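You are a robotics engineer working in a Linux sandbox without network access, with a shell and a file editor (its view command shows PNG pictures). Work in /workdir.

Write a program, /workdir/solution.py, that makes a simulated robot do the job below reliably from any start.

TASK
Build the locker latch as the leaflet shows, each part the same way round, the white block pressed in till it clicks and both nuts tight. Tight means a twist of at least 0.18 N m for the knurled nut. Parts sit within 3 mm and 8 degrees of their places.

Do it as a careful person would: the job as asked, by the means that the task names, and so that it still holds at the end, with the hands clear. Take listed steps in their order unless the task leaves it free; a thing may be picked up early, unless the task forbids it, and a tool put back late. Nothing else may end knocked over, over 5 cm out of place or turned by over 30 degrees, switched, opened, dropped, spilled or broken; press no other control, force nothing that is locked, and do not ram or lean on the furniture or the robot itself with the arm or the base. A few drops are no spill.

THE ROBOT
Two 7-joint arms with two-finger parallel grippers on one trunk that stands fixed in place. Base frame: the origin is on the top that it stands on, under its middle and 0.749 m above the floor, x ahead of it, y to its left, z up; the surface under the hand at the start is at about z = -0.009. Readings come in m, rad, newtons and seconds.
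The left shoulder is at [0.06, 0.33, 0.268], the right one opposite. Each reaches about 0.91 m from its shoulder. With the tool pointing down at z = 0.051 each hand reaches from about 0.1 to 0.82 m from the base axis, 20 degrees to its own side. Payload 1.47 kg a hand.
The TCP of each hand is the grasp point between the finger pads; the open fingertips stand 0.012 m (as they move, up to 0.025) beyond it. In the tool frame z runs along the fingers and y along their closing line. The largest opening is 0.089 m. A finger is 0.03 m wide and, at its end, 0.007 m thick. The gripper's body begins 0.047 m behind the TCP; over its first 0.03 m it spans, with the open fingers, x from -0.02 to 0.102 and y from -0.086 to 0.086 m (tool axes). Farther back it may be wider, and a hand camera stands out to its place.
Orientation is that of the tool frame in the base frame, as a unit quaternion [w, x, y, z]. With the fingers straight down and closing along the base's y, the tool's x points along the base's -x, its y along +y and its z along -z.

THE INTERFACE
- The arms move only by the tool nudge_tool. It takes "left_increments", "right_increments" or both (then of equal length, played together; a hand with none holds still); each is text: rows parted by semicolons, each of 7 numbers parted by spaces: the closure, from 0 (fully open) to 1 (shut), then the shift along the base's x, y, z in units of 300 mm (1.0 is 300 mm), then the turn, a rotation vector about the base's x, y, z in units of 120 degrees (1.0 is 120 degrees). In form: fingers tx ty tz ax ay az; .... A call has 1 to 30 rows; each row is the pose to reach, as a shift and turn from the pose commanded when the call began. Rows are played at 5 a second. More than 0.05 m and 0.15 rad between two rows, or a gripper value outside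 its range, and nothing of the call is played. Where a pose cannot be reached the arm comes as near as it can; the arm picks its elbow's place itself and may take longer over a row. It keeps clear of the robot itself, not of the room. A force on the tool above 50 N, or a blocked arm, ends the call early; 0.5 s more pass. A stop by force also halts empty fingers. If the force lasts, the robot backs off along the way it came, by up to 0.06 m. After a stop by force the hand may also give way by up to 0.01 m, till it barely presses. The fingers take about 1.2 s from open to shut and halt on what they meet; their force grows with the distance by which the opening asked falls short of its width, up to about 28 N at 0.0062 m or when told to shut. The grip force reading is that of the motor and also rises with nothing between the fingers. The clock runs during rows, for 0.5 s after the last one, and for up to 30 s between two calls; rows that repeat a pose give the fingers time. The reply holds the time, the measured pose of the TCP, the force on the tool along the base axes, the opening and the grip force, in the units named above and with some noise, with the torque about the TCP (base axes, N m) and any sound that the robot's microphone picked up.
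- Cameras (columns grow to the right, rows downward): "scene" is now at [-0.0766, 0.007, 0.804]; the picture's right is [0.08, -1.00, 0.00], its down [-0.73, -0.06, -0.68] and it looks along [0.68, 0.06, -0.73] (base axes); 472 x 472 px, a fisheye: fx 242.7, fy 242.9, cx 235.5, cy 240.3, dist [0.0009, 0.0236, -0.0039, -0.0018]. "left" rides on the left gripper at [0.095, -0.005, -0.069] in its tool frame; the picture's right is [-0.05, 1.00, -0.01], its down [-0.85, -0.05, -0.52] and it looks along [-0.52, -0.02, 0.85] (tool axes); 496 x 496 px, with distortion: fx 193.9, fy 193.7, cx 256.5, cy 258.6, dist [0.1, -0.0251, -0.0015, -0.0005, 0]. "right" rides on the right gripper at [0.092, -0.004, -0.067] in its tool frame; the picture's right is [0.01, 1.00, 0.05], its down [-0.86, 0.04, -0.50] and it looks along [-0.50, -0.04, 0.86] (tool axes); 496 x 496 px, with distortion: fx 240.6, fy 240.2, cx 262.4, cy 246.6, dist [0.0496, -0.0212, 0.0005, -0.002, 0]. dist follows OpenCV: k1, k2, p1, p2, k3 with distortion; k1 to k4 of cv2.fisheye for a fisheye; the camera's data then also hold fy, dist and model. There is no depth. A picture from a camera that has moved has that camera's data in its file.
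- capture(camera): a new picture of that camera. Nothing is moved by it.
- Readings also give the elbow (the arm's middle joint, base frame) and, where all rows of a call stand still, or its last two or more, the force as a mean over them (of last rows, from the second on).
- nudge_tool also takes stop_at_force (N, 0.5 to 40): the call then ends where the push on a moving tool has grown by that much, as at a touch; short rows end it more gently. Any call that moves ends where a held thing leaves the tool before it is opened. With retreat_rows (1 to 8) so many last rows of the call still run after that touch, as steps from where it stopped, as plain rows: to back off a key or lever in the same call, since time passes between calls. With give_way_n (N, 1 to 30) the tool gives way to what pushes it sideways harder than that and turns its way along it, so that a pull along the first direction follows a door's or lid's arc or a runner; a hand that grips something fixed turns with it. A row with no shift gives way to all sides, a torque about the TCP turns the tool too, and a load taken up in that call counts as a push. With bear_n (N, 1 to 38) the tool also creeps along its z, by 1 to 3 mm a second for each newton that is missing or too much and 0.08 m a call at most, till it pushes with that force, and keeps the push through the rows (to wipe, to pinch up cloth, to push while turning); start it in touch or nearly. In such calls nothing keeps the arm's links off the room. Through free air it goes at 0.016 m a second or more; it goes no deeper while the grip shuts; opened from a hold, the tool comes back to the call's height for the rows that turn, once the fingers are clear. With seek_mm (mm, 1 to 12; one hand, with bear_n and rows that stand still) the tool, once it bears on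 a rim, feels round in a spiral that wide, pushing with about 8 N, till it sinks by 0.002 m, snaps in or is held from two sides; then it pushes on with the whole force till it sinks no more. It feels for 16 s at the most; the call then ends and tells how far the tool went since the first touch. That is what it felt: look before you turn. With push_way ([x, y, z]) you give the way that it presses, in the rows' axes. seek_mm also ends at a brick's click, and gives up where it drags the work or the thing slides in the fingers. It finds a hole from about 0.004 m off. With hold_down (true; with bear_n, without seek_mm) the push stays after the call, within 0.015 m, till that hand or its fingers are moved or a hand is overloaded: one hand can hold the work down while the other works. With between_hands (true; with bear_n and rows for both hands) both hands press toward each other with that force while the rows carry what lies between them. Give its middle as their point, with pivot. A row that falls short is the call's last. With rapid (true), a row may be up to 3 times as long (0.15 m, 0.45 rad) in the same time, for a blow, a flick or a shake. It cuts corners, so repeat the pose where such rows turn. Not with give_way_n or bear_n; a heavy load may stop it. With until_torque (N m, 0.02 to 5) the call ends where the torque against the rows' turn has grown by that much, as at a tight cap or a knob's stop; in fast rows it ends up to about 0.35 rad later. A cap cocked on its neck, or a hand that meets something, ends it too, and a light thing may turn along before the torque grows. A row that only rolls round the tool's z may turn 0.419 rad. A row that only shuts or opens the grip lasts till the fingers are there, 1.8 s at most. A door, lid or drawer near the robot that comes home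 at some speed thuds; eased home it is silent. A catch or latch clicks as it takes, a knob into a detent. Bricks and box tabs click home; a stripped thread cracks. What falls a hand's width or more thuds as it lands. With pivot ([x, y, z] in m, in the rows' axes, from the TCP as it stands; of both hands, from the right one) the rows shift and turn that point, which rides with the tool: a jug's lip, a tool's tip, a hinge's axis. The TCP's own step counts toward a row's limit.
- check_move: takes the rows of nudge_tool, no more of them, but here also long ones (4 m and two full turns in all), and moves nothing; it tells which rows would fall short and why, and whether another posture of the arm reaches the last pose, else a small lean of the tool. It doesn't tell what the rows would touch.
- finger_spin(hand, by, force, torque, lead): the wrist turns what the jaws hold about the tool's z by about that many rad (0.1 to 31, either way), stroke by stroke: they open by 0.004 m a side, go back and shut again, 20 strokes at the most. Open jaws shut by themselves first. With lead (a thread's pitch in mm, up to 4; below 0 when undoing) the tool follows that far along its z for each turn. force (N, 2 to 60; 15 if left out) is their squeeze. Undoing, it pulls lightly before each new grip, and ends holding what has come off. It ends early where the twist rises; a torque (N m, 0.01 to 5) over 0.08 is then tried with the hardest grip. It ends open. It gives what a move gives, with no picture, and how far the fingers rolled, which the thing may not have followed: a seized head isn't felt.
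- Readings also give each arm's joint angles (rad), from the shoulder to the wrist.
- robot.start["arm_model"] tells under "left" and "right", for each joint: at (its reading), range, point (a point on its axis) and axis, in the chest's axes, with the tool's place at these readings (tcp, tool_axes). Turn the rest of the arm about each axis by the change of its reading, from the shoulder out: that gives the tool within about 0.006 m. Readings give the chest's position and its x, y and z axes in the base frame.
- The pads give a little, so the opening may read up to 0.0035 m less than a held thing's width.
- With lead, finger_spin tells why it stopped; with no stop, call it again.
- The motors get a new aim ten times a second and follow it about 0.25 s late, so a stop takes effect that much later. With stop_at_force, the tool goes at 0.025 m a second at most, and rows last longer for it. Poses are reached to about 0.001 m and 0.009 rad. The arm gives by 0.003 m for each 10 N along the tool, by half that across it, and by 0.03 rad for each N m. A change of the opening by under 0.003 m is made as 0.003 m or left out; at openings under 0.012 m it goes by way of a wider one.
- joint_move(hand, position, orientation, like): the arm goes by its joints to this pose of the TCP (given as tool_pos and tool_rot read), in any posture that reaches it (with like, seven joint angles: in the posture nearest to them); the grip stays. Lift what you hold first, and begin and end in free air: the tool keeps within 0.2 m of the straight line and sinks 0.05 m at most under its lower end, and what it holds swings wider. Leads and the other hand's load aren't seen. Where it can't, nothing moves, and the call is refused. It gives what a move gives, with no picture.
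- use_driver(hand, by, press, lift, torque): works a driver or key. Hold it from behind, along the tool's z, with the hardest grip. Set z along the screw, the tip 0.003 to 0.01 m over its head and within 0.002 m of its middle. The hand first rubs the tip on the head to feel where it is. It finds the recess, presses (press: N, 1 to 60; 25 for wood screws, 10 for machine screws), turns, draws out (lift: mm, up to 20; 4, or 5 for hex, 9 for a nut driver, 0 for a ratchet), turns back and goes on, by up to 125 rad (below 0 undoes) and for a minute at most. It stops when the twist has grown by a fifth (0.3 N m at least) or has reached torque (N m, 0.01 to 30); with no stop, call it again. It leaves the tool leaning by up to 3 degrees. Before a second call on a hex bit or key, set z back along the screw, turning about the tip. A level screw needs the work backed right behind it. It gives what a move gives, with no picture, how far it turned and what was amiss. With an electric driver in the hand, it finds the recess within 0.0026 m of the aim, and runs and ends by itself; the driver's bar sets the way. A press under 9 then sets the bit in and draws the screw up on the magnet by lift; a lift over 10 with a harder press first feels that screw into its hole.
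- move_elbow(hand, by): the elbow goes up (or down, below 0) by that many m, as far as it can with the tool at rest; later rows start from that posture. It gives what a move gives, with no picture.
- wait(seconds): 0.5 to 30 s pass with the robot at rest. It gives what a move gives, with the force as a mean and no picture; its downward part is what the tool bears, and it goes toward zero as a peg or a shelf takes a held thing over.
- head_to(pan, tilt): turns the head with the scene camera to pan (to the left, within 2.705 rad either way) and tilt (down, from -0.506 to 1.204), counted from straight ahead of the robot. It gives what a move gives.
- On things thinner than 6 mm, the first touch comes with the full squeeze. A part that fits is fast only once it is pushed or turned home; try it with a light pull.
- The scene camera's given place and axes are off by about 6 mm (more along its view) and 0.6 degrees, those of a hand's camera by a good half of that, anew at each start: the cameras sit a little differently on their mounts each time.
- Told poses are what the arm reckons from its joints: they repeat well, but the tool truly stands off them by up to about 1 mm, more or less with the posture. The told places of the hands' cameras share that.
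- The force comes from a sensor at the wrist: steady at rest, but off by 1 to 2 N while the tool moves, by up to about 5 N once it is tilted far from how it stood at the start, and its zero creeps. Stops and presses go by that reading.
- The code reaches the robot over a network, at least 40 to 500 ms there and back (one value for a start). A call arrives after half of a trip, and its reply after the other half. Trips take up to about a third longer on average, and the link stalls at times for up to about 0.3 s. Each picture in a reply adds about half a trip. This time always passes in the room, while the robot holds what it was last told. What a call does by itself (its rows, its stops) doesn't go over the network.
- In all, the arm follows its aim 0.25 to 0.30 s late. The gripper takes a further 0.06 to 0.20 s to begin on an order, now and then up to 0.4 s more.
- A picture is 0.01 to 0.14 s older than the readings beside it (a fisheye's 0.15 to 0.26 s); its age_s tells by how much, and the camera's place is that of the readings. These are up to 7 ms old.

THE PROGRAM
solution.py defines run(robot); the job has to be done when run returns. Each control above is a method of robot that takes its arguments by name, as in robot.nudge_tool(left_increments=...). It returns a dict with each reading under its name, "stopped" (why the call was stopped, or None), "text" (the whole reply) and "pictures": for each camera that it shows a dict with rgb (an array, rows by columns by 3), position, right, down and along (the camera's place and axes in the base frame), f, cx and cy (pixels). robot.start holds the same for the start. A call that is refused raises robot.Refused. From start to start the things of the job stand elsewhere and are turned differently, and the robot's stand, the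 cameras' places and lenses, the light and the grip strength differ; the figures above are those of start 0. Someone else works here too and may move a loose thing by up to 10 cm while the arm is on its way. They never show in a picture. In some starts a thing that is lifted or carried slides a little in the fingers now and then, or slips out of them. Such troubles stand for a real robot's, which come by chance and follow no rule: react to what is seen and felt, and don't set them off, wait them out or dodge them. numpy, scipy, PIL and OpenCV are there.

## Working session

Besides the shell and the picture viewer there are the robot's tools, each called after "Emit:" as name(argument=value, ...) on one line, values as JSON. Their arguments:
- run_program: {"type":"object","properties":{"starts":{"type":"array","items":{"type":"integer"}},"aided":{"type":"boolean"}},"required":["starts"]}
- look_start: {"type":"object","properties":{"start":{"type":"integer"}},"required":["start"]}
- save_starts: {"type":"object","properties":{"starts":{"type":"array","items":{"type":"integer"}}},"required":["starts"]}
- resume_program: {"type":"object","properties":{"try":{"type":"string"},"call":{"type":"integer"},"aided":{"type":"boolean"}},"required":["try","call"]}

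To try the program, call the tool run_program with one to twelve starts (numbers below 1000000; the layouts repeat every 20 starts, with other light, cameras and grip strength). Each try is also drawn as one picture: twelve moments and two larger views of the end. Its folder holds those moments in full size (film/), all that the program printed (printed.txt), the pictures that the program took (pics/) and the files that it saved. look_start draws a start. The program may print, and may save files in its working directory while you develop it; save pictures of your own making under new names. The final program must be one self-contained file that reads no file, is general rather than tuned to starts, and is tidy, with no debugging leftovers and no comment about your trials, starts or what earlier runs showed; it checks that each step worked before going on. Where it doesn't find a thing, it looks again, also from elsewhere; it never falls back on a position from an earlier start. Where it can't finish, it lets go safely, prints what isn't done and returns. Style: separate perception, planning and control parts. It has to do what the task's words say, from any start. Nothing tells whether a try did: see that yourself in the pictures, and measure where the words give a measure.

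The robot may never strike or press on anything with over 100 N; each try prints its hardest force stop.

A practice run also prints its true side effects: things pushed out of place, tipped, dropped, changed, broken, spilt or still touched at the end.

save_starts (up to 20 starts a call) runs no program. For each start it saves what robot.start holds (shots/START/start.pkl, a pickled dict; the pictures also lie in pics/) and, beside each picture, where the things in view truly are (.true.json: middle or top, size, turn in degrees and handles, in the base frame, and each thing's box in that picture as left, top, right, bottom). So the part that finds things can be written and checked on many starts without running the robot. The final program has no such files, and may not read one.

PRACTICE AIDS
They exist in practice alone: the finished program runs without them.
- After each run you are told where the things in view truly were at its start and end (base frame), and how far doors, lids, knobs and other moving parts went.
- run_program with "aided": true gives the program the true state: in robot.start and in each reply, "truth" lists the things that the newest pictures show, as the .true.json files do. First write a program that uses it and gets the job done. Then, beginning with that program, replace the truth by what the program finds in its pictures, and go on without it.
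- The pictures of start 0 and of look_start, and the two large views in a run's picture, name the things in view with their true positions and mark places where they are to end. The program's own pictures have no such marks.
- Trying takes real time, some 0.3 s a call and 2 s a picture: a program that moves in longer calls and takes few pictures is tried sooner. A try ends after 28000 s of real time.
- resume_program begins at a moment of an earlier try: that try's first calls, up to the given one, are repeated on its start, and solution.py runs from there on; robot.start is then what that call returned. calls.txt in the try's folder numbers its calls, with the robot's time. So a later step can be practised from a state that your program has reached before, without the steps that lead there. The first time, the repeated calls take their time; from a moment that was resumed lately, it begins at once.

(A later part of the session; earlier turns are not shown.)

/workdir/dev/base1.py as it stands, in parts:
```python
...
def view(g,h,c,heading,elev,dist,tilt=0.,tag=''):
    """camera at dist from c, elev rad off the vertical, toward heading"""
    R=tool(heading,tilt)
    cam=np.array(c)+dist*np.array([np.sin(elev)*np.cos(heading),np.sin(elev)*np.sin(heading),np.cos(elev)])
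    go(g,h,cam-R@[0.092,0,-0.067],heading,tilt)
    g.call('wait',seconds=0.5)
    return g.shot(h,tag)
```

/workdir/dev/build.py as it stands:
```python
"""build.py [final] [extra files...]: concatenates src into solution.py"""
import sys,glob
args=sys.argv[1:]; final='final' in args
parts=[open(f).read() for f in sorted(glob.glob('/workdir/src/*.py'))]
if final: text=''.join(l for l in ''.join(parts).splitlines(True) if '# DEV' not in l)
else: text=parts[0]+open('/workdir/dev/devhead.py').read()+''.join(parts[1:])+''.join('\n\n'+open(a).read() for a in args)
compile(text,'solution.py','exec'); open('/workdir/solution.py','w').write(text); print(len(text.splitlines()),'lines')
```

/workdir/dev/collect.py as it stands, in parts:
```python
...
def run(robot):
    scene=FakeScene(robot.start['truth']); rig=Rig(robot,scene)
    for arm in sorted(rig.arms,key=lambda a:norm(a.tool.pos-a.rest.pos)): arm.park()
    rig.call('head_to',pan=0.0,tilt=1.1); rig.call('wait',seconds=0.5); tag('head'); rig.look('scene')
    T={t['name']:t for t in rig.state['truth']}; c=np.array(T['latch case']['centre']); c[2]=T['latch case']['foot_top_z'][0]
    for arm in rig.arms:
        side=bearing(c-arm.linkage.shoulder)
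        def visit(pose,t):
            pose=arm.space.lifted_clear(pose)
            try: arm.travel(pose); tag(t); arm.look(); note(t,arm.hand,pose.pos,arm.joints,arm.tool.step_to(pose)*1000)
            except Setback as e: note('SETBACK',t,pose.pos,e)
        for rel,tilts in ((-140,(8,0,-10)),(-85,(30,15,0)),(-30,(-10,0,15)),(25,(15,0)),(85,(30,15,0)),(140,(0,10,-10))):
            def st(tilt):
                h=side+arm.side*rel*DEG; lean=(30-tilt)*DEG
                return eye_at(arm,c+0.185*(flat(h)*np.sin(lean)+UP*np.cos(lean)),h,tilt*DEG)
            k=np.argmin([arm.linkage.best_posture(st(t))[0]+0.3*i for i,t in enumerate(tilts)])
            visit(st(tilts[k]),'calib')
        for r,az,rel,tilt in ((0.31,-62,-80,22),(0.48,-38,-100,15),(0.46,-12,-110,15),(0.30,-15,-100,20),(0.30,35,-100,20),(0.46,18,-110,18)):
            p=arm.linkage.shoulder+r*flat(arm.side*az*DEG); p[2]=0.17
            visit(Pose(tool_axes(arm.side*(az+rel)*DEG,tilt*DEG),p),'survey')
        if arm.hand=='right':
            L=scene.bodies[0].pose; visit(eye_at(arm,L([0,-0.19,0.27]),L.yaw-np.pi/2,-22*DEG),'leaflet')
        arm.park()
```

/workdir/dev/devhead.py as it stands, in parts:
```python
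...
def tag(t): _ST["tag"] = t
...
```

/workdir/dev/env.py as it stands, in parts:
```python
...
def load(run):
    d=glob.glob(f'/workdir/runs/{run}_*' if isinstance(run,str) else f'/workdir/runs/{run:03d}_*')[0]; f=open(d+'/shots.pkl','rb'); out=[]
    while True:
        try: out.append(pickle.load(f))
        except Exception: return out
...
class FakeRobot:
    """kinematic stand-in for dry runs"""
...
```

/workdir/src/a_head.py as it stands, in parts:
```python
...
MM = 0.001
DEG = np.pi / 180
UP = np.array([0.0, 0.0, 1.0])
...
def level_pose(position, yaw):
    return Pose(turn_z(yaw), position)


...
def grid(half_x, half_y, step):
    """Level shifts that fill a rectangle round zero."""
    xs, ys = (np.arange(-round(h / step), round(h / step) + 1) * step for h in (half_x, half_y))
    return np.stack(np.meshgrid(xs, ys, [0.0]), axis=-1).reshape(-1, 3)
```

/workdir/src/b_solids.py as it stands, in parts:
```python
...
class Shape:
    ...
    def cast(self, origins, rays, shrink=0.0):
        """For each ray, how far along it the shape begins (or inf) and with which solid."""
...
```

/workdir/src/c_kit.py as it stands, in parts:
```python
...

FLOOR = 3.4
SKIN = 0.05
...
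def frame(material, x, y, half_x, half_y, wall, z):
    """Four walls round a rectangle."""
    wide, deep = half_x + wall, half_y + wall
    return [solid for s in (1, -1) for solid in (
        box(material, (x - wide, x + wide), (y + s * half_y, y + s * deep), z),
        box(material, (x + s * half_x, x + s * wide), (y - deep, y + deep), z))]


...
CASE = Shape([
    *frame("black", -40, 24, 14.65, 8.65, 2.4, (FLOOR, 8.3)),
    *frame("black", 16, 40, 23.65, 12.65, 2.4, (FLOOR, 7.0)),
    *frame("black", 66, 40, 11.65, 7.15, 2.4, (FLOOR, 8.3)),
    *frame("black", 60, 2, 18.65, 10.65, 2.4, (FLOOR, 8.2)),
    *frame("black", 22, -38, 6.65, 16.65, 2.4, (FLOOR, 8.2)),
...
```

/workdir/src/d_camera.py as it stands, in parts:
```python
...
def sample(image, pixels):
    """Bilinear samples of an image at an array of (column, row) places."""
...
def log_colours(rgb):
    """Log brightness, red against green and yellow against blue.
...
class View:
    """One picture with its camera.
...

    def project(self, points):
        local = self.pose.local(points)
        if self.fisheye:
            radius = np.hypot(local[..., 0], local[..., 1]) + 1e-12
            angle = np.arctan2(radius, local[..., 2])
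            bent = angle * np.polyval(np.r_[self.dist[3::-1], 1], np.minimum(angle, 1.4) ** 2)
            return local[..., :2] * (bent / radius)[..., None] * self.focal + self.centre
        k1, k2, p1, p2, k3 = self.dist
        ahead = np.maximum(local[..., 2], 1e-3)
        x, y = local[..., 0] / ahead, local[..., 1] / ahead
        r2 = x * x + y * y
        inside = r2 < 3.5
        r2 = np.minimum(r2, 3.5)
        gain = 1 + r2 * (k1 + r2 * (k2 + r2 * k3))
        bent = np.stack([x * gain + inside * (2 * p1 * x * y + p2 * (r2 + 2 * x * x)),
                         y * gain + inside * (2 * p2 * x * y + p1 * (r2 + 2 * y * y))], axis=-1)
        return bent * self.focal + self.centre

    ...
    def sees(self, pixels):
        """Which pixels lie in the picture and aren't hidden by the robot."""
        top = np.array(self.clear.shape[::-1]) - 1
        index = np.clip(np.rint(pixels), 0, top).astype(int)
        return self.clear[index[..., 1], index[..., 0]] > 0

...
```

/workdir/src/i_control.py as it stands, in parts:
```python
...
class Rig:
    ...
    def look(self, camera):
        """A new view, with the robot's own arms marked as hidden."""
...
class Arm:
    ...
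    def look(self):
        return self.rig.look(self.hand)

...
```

View /workdir/v/m.png

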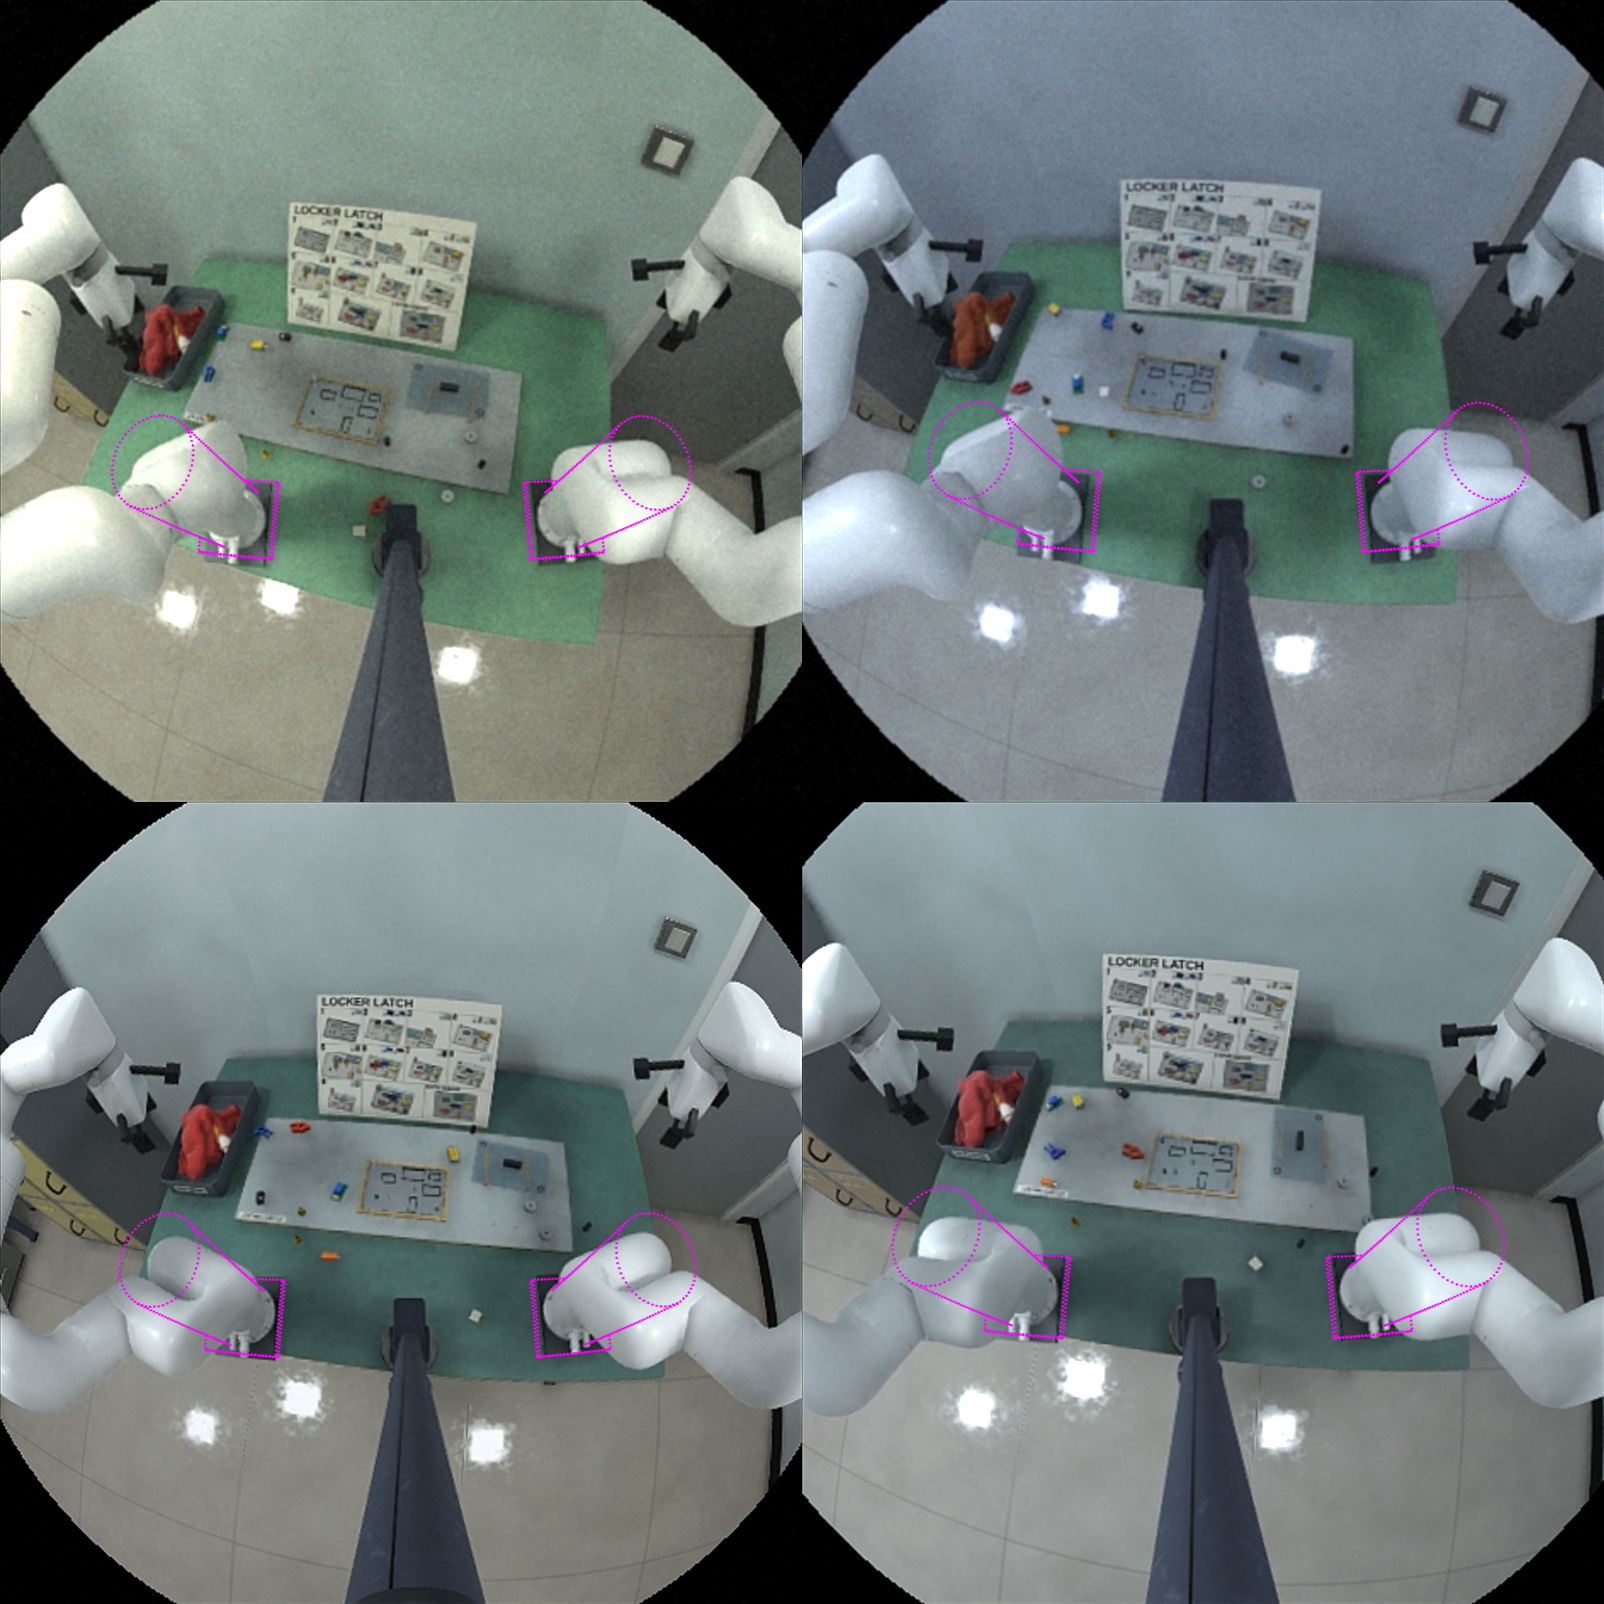

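```bash
cd /workdir
python3 - <<'E'
s=open('src/d_camera.py').read()
s=s.replace('''    def project(self, points):''','''    @cached_property
    def colours(self):
        return log_colours(cv2.GaussianBlur(self.rgb, (0, 0), 0.7))

    def project(self, points):''',1)
open('src/d_camera.py','w').write(s)
s=open('src/a_head.py').read()
s=s.replace('''    return np.stack(np.meshgrid(xs, ys, [0.0]), axis=-1).reshape(-1, 3)''','''    return np.concatenate(np.meshgrid(xs, ys, [0.0]), axis=-1)''').replace('"""Level shifts that fill a rectangle round zero."""','"""Level points round zero, as an array of rows (y) by columns (x)."""')
open('src/a_head.py','w').write(s)
E
cat > src/e_search.py <<'E'


# =============================================================================
# Perception: searching pictures for things
# =============================================================================

def spot_case(view):
    """The rough pose of the case in an overview: dark pockets inside a wooden frame."""
    step = 2.5 * MM
    cells = grid(0.35, 0.5, step) + [0.38, 0, 0.01]
    pixels = view.project(cells)
    colours = sample(view.colours, pixels)
    detail = np.clip(colours - cv2.GaussianBlur(colours, (0, 0), 4), -0.15, 0.15)
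    detail *= view.sees(pixels)[..., None]
    plan = grid(0.125, 0.125, step) / USUAL_SCALE
    distance, solid = CASE.cast(plan.reshape(-1, 3) + UP, -UP[None])
    seen = np.where(np.isfinite(distance), CASE.materials[solid], "").reshape(plan.shape[:2])
    best = -np.inf, None
    for yaw in range(0, 360, 3):
        score = sum(cv2.filter2D(channel, -1, ndimage.rotate(np.float32(seen == material), -yaw,
                                                             reshape=False, order=1))
                    for material, channel in (("wood", detail[..., 2]), ("black", -detail[..., 0])))
        if score.max() > best[0]:
            best = score.max(), level_pose(cells.reshape(-1, 3)[score.argmax()] - 6 * MM * UP, yaw * DEG)
    return best[1]
E
sed -i 's/^FLOOR = 3.4/USUAL_SCALE = 0.96\nFLOOR = 3.4/' src/c_kit.py
cat > /tmp/t.py <<'E'
exec(open('/workdir/dev/env.py').read())
for n in list(range(20)):
    r=FakeRobot(n); T={t['name']:t for t in r.start['truth']}
    p=pickle.load(open(f'/workdir/runs/010_start{n}/shots.pkl','rb')) if n<4 else r.start['pictures']['scene']
    t=time.time(); c=spot_case(View(p,np.zeros(6))); C=T.get('latch case')
    print(n,c.pos*1000,round(c.yaw/DEG),C and ((c.pos-C['centre'])[:2]*1000,C['yaw'],C['size']),round(time.time()-t,1),[T[k]['size'] for k in ('leaflet','returns basket','latch kit board') if k in T])
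E
python3 /tmp/t.py
```

```text
0 [302.5 127.5   4. ] -102 None 1.1 [[0.42, 0.193, 0.265], [0.175, 0.294, 0.06]]
1 [322.5 115.    4. ] -99 (array([-7.5,  7. ]), -98.0, [0.17, 0.113, 0.039]) 1.1 [[0.42, 0.193, 0.265], [0.736, 0.283, 0.019]]
2 [342.5   7.5   4. ] -96 (array([3.5, 0.5]), -97.0, [0.172, 0.115, 0.039]) 1.0 [[0.42, 0.193, 0.265], [0.746, 0.287, 0.019]]
3 [337.5  10.    4. ] -96 (array([0.5, 2. ]), -97.0, [0.174, 0.116, 0.04]) 1.0 [[0.42, 0.193, 0.265], [0.753, 0.29, 0.019]]
4 [332.5 -27.5   4. ] -84 (array([ 2.5, -2.5]), -84.0, [0.173, 0.115, 0.039]) 1.0 [[0.42, 0.193, 0.265]]
5 [317.5 112.5   4. ] -102 (array([ 9.5, -2.5]), -103.0, [0.17, 0.114, 0.039]) 1.0 [[0.42, 0.193, 0.265], [0.738, 0.284, 0.019]]
6 [337.5  82.5   4. ] -105 (array([0.5, 6.5]), -105.0, [0.168, 0.112, 0.038]) 1.0 [[0.42, 0.193, 0.265], [0.17, 0.282, 0.068], [0.727, 0.28, 0.019]]
7 [305.  -12.5   4. ] -87 (array([-6. , -4.5]), -87.0, [0.171, 0.114, 0.039]) 1.0 [[0.42, 0.193, 0.265], [0.17, 0.317, 0.063], [0.743, 0.286, 0.019]]
8 [ 335.  -127.5    4. ] -78 (array([9. , 7.5]), -77.0, [0.173, 0.115, 0.039]) 1.0 [[0.42, 0.193, 0.265], [0.749, 0.288, 0.019]]
9 [300.  30.   4.] -90 (array([11., -5.]), -90.0, [0.167, 0.111, 0.038]) 1.0 [[0.42, 0.193, 0.265], [0.175, 0.286, 0.061], [0.724, 0.278, 0.019]]
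10 [302.5 140.    4. ] -123 (array([ 5.5, -1. ]), -123.0, [0.169, 0.112, 0.038]) 1.0 [[0.42, 0.193, 0.265], [0.193, 0.288, 0.065], [0.73, 0.281, 0.019]]
11 [325.   52.5   4. ] -84 None 1.0 [[0.42, 0.193, 0.265], [0.174, 0.301, 0.07], [0.761, 0.293, 0.02]]
12 [312.5  -2.5   4. ] -81 (array([-6.5,  2.5]), -80.0, [0.172, 0.115, 0.039]) 1.0 [[0.42, 0.193, 0.265], [0.746, 0.287, 0.019]]
13 [320. 145.   4.] -102 (array([7., 8.]), -104.0, [0.176, 0.117, 0.04]) 1.0 [[0.42, 0.193, 0.265], [0.761, 0.293, 0.02]]
14 [320. -20.   4.] -81 (array([-2.,  4.]), -81.0, [0.168, 0.112, 0.038]) 1.0 [[0.42, 0.193, 0.265], [0.729, 0.28, 0.019]]
15 [307.5  -5.    4. ] -84 (array([10.5,  6. ]), -85.0, [0.179, 0.12, 0.041]) 1.0 [[0.42, 0.193, 0.265], [0.181, 0.288, 0.067], [0.778, 0.299, 0.02]]
16 [235.  35.   4.] -90 (array([-2.,  3.]), -89.0, [0.166, 0.111, 0.038]) 1.0 [[0.42, 0.193, 0.265], [0.166, 0.291, 0.065], [0.721, 0.277, 0.018]]
17 [325. 125.   4.] -105 (array([12.,  3.]), -104.0, [0.171, 0.114, 0.039]) 1.0 [[0.42, 0.193, 0.265], [0.186, 0.286, 0.064], [0.74, 0.284, 0.019]]
18 [312.5 122.5   4. ] -96 None 1.0 [[0.42, 0.193, 0.265], [0.174, 0.303, 0.062]]
19 [335.  102.5   4. ] -102 (array([5. , 1.5]), -101.0, [0.174, 0.116, 0.04]) 1.0 [[0.42, 0.193, 0.265], [0.195, 0.3, 0.066], [0.755, 0.29, 0.019]]
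```

```bash
cd /workdir
python3 - <<'E'
s=open('dev/collect.py').read()
a=s.index("tag('head'); rig.look('scene')"); b=s.index("    for arm in rig.arms:")
s=s[:a]+"tag('head'); c=spot_case(rig.look('scene')).pos\n"+s[b:]
open('dev/collect.py','w').write(s)
E
python3 dev/build.py dev/collect.py
```

```text
1130 lines
```

Emit:
run_program(starts=[0,1,16], aided=true)

```text
start 0: the program ran to its end; ended at 148 s after 92 calls; force stops 0; side effects: none; picture: runs/011_start0/film.png
truly, at the start (base frame, m): brass bush middle [0.204, 0.284, 0.0], turned 74.0 degrees; brass bush middle [0.285, 0.428, 0.011], turned -47.0 degrees; latch claw middle [0.1, 0.043, -0.003], turned 131.0 degrees; latch pawl middle [0.403, 0.462, 0.008], turned 176.0 degrees; solenoid middle [0.475, 0.337, 0.012], turned 82.0 degrees; door sensor middle [0.497, 0.277, 0.01], turned -97.0 degrees; door ejector middle [0.212, 0.345, -0.002], turned 89.0 degrees; relay circuit middle [0.525, 0.452, 0.011], turned -5.0 degrees; spacer middle [0.227, 0.027, 0.013], turned 116.0 degrees; latch cover middle [0.346, -0.104, 0.02], turned 79.0 degrees; terminal block middle [0.047, 0.08, -0.003], turned 94.0 degrees; knurled nut middle [0.114, -0.09, -0.002], turned 55.0 degrees; knurled nut middle [0.235, -0.143, 0.009], turned 81.0 degrees; red t-shirt middle [0.512, 0.599, 0.027], its own corners (two of the hem, then the upper outer ends) [[0.448, 0.621, -0.004], [0.506, 0.6, -0.004], [0.525, 0.503, -0.002], [0.471, 0.673, -0.005]], the middle of its top edge [0.606, 0.552, -0.004], 19% lying open; leaflet middle [0.602, 0.055, 0.123], turned -103.0 degrees; returns basket middle [0.519, 0.589, 0.021], turned -103.0 degrees
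truly, at the end (base frame, m): brass bush middle [0.204, 0.284, 0.0], turned 74.0 degrees; brass bush middle [0.285, 0.428, 0.011], turned -47.0 degrees; latch claw middle [0.1, 0.043, -0.003], turned 131.0 degrees; latch pawl middle [0.403, 0.462, 0.008], turned 176.0 degrees; solenoid middle [0.475, 0.337, 0.012], turned 82.0 degrees; door sensor middle [0.497, 0.277, 0.01], turned -97.0 degrees; door ejector middle [0.212, 0.345, -0.002], turned 89.0 degrees; relay circuit middle [0.525, 0.452, 0.011], turned -5.0 degrees; latch cover middle [0.346, -0.104, 0.02], turned 79.0 degrees; terminal block middle [0.047, 0.08, -0.003], turned 94.0 degrees; knurled nut middle [0.114, -0.09, -0.002], turned 55.0 degrees; red t-shirt middle [0.512, 0.599, 0.027], its own corners (two of the hem, then the upper outer ends) [[0.448, 0.621, -0.004], [0.506, 0.6, -0.004], [0.525, 0.503, -0.002], [0.471, 0.673, -0.005]], the middle of its top edge [0.606, 0.552, -0.004], 19% lying open; returns basket middle [0.519, 0.589, 0.021], turned -103.0 degrees

start 1: the program ran to its end; ended at 132 s after 91 calls; force stops 0; side effects: none; picture: runs/011_start1/film.png
truly, at the start (base frame, m): brass bush middle [0.225, 0.226, 0.0], turned 175.0 degrees; brass bush middle [0.293, 0.378, 0.012], turned 119.0 degrees; latch claw middle [0.323, 0.446, 0.008], turned 110.0 degrees; latch pawl middle [0.496, 0.267, 0.008], turned -13.0 degrees; solenoid middle [0.529, 0.407, 0.012], turned 50.0 degrees; door sensor middle [0.472, 0.197, 0.01], turned 47.0 degrees; door ejector middle [0.233, 0.336, -0.003], turned 163.0 degrees; relay circuit middle [0.332, 0.313, 0.012], turned 12.0 degrees; spacer middle [0.399, 0.007, 0.013], turned 170.0 degrees; latch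 cover middle [0.387, -0.13, 0.02], turned 69.0 degrees; terminal block middle [0.311, 0.248, 0.009], turned -177.0 degrees; knurled nut middle [0.131, -0.059, -0.002], turned 70.0 degrees; knurled nut middle [0.255, -0.121, 0.01], turned 173.0 degrees; leaflet middle [0.617, 0.023, 0.124], turned -95.0 degrees; latch kit board middle [0.362, 0.104, 0.001], turned -98.0 degrees; latch case middle [0.33, 0.108, 0.022], turned -98.0 degrees
truly, at the end (base frame, m): brass bush middle [0.293, 0.378, 0.012], turned 119.0 degrees; latch claw middle [0.323, 0.446, 0.008], turned 110.0 degrees; latch pawl middle [0.496, 0.267, 0.008], turned -13.0 degrees; solenoid middle [0.529, 0.407, 0.012], turned 50.0 degrees; door ejector middle [0.233, 0.336, -0.003], turned 163.0 degrees; relay circuit middle [0.332, 0.313, 0.012], turned 12.0 degrees; spacer middle [0.189, -0.225, 0.013], turned 112.0 degrees; latch cover middle [0.387, -0.13, 0.02], turned 69.0 degrees; terminal block middle [0.311, 0.248, 0.009], turned -177.0 degrees; knurled nut middle [0.131, -0.059, -0.002], turned 70.0 degrees; knurled nut middle [0.255, -0.121, 0.01], turned 173.0 degrees; red t-shirt middle [0.485, 0.6, 0.028], its own corners (two of the hem, then the upper outer ends) [[0.419, 0.616, -0.004], [0.479, 0.601, -0.003], [0.508, 0.508, 0.001], [0.437, 0.669, -0.004]], the middle of its top edge [0.584, 0.563, -0.003], 18% lying open; returns basket middle [0.493, 0.591, 0.022], turned -98.0 degrees

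start 16: the program crashed; ended at 26 s after 19 calls; force stops 0; side effects: none; picture: runs/011_start16/film.png
truly, at the start (base frame, m): latch claw middle [0.21, 0.199, 0.012], turned 169.0 degrees; latch pawl middle [0.416, 0.378, 0.008], turned -33.0 degrees; solenoid middle [0.254, 0.406, 0.01], turned -77.0 degrees; door sensor middle [0.388, 0.217, 0.014], turned 160.0 degrees; door ejector middle [0.07, 0.189, 0.003], turned -62.0 degrees; relay circuit middle [0.296, 0.322, 0.015], turned 7.0 degrees; spacer middle [0.244, -0.171, 0.017], turned -67.0 degrees; latch cover middle [0.323, -0.164, 0.024], turned 82.0 degrees; terminal block middle [0.378, 0.158, 0.012], turned 36.0 degrees; knurled nut middle [0.273, -0.314, 0.013], turned 36.0 degrees; knurled nut middle [0.222, -0.248, 0.013], turned 34.0 degrees; leaflet middle [0.539, 0.078, 0.128], turned -88.0 degrees; latch kit board middle [0.269, 0.033, 0.005], turned -89.0 degrees; latch case middle [0.237, 0.032, 0.025], turned -89.0 degrees; red t-shirt middle [0.315, 0.543, 0.032], its own corners (two of the hem, then the upper outer ends) [[0.248, 0.548, 0.001], [0.309, 0.542, 0.001], [0.352, 0.455, 0.007], [0.257, 0.603, 0.0]], the middle of its top edge [0.418, 0.521, 0.001], 18% lying open; returns basket middle [0.324, 0.534, 0.028], turned -89.0 degrees
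truly, at the end (base frame, m): brass bush middle [0.144, 0.145, 0.015], turned 21.0 degrees; brass bush middle [0.18, 0.352, 0.015], turned 139.0 degrees; latch claw middle [0.21, 0.199, 0.012], turned 169.0 degrees; solenoid middle [0.254, 0.406, 0.01], turned -77.0 degrees; door ejector middle [0.07, 0.189, 0.003], turned -62.0 degrees; relay circuit middle [0.296, 0.322, 0.015], turned 7.0 degrees; spacer middle [0.189, -0.316, 0.017], turned 75.0 degrees; latch cover middle [0.323, -0.164, 0.024], turned 82.0 degrees; terminal block middle [0.378, 0.158, 0.012], turned 36.0 degrees; knurled nut middle [0.273, -0.314, 0.013], turned 36.0 degrees; knurled nut middle [0.222, -0.248, 0.013], turned 34.0 degrees; latch case middle [0.237, 0.032, 0.025], turned -89.0 degrees; latch kit board middle [0.269, 0.033, 0.005], turned -89.0 degrees; leaflet middle [0.539, 0.078, 0.128], turned -88.0 degrees
Traceback (most recent call last):
  File "solution.py", line 1124, in run
    visit(st(tilts[k]),'calib')
    ~~~~~^^^^^^^^^^^^^^^^^^^^^^
  File "solution.py", line 1117, in visit
    try: arm.travel(pose); tag(t); arm.look(); note(t,arm.hand,pose.pos,arm.joints,arm.tool.step_to(pose)*1000)
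         ~~~~~~~~~~^^^^^^
  File "solution.py", line 1064, in travel
    least, posture = self.linkage.best_posture(goal, then)
                     ~~~~~~~~~~~~~~~~~~~~~~~~~^^^^^^^^^^^^
  File "solution.py", line 866, in best_posture
    for joints in self.postures(goal):
                  ~~~~~~~~~~~~~^^^^^^
  File "solution.py", line 835, in postures
    side = bearing(goal([0, 0, -0.25]) - self.shoulder)
                   ~~~~^^^^^^^^^^^^^^^
TypeError: 'NoneType' object is not callable
```

```bash
cd /workdir; cat runs/011_start1/log.txt | cut -c1-250 | head -50; grep -h -E "SETB|check_move|drift|refused" runs/011_start{0,16}/log.txt | cut -c1-250
```

```text
[14 c6 s0 r8]    > head_to {'pan': 0.0, 'tilt': 1.1} {}
[21 c11 s2 r15] calib left [0.34 0.11 0.1 ] [ 1.01 -0.1  -0.38  2.55  0.05  0.8  -2.54] [ 0.53 -0.12 -0.25 -6.28  5.54  2.49]
[25 c14 s3 r18] calib left [0.35 0.15 0.08] [ 0.83 -0.04 -0.54  2.58  0.64  0.88 -2.37] [-0.64 -0.72 -0.59  5.11  4.49 -5.7 ]
[30 c17 s4 r21] calib left [0.33 0.1  0.09] [ 0.72 -0.04  0.04  2.49 -0.1   0.86 -0.39] [-0.    1.05  0.    0.64 -1.5  -1.93]
[33 c20 s5 r24] calib left [0.32 0.11 0.1 ] [ 0.62 -0.2   0.07  2.69  0.03  0.65  0.42] [ 0.72 -0.57  0.71  2.24  1.73 -1.07]
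[37 c23 s6 r27] calib left [0.29 0.08 0.08] [ 0.38 -0.05  0.71  2.57 -0.62  0.87  2.34] [-0.71  0.09 -0.69  4.21 -3.01  4.17]
[41 c26 s7 r30] calib left [0.32 0.11 0.1 ] [ 0.26 -0.21  0.45  2.67  0.15  0.67  2.33] [ 0.09 -0.19  0.41 -3.84 -4.61  0.81]
[51 c30 s8 r36] survey left [0.21 0.06 0.17] [ 1.53 -0.6  -0.67  2.71  0.03  0.91 -1.54] [-0.26 -0.11  0.1  -3.44 -0.79 -6.72]
[54 c33 s9 r39] survey left [0.44 0.03 0.17] [ 1.53  0.29 -1.06  2.01  0.56  1.15 -2.21] [-0.25  0.08 -0.3   4.31 -2.78  4.45]
[54 c33 s9 r39] swing left [ 1.53  0.29 -1.06  2.01  0.56  1.15 -2.21] [ 0.1   0.12  0.    2.07  0.27  1.09 -2.16]
[58 c35 s9 r41]    > joint_move {'hand': 'left', 'position': array([0.51, 0.23, 0.2 ])} {}
[59 c37 s10 r43] survey left [0.51 0.23 0.17] [ 0.15  0.12 -0.04  2.07  0.27  1.09 -2.17] [0.85 0.96 0.4  1.26 1.02 0.83]
[62 c40 s11 r44] survey left [0.35 0.25 0.17] [ 0.08 -0.41 -0.03  2.62  0.35  1.1  -2.14] [-0.72 -0.45  0.1  -1.73 -2.62 -1.56]
[65 c43 s12 r47] survey left [0.31 0.5  0.17] [-0.39 -0.46 -0.43  2.63  0.17  1.06 -1.99] [ 0.95 -0.53 -0.2   1.99 -0.17 -2.23]
[68 c46 s13 r49] survey left [0.5  0.47 0.17] [-0.13  0.15 -0.33  2.04  0.36  1.15 -2.24] [-1.01  0.75  0.1  -0.38 -1.    3.9 ]
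[76 c51 s14 r54] calib right [0.34 0.12 0.1 ] [ 0.76  0.43  0.25  1.87 -0.02  0.97 -2.48] [ 0.28 -0.48 -0.35 -3.29 -3.11 -4.52]
[80 c54 s15 r57] calib right [0.36 0.09 0.08] [ 0.54  0.43  0.24  1.97  0.53  0.93 -2.11] [ 0.02  0.27 -0.39  3.44 -2.64  5.69]
[84 c57 s16 r61] calib right [0.32 0.13 0.09] [ 1.11  0.46 -0.04  1.8  -0.07  1.04 -0.44] [-0.22  0.52  0.4   1.01 -1.96 -1.28]
[88 c60 s17 r64] calib right [0.3  0.1  0.09] [ 1.29  0.17 -0.21  2.35 -0.22  0.4   0.68] [ 0.9  -0.34 -0.16 -2.64 -0.14 -2.86]
[92 c63 s18 r66] calib right [0.28 0.13 0.08] [ 1.71  0.45 -0.43  1.98 -0.42  0.89  2.04] [-0.35  0.05  0.01 -0.8  -4.59  3.43]
[96 c66 s19 r69] calib right [0.32 0.11 0.1 ] [ 1.47  0.35 -0.46  2.03  0.21  0.81  2.3 ] [-0.28  0.29 -0.19  2.59  3.05  0.27]
[105 c70 s20 r75] survey right [ 0.21 -0.06  0.17] [ 1.85 -0.84 -0.99  2.7  -0.36  0.96 -1.23] [-0.56 -0.29  0.1  -2.09  3.6   3.57]
[105 c70 s20 r75] swing right [ 1.85 -0.84 -0.99  2.7  -0.36  0.96 -1.23] [ 0.56  0.15  0.    2.03  0.29  1.05 -2.01]
[109 c72 s20 r78]    > joint_move {'hand': 'right', 'position': array([ 0.44, -0.03,  0.2 ])} {}
[110 c74 s21 r79] survey right [ 0.44 -0.03  0.17] [ 0.54  0.15  0.02  2.03  0.29  1.05 -2.  ] [ 0.35 -0.68  0.3   2.01  1.16 -0.96]
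[113 c77 s22 r81] survey right [ 0.51 -0.23  0.17] [ 0.27  0.12 -0.18  2.06  0.29  1.1  -2.19] [-0.15  0.44 -0.3  -3.96  0.25 -0.73]
[116 c80 s23 r83] survey right [ 0.35 -0.25  0.17] [ 0.23 -0.42 -0.18  2.62  0.29  1.08 -2.09] [-0.02  0.35 -0.3  -1.29 -3.03  0.01]
[119 c83 s24 r85] survey right [ 0.31 -0.5   0.17] [-0.26 -0.49 -0.55  2.63  0.1   1.04 -1.92] [ 0.55 -0.17 -0.3   2.39  0.29  2.63]
[122 c86 s25 r87] survey right [ 0.5  -0.47  0.17] [ 0.02  0.16 -0.49  2.04  0.39  1.15 -2.26] [-1.31 -0.85  0.7  -2.67  1.52 -2.08]
[127 c89 s26 r91] leaflet right [0.54 0.03 0.23] [ 0.63  0.25  0.11  1.81 -0.41  0.86 -2.08] [ 0.7   0.82 -0.41  2.59  2.85  4.96]
```

```bash
cd /workdir
sed -i 's/+0.3\*i for i,t/+0.3*i+9*(arm.space.room(st(t))<0.012) for i,t/' dev/collect.py; python3 dev/build.py dev/collect.py
```

```text
1130 lines
```

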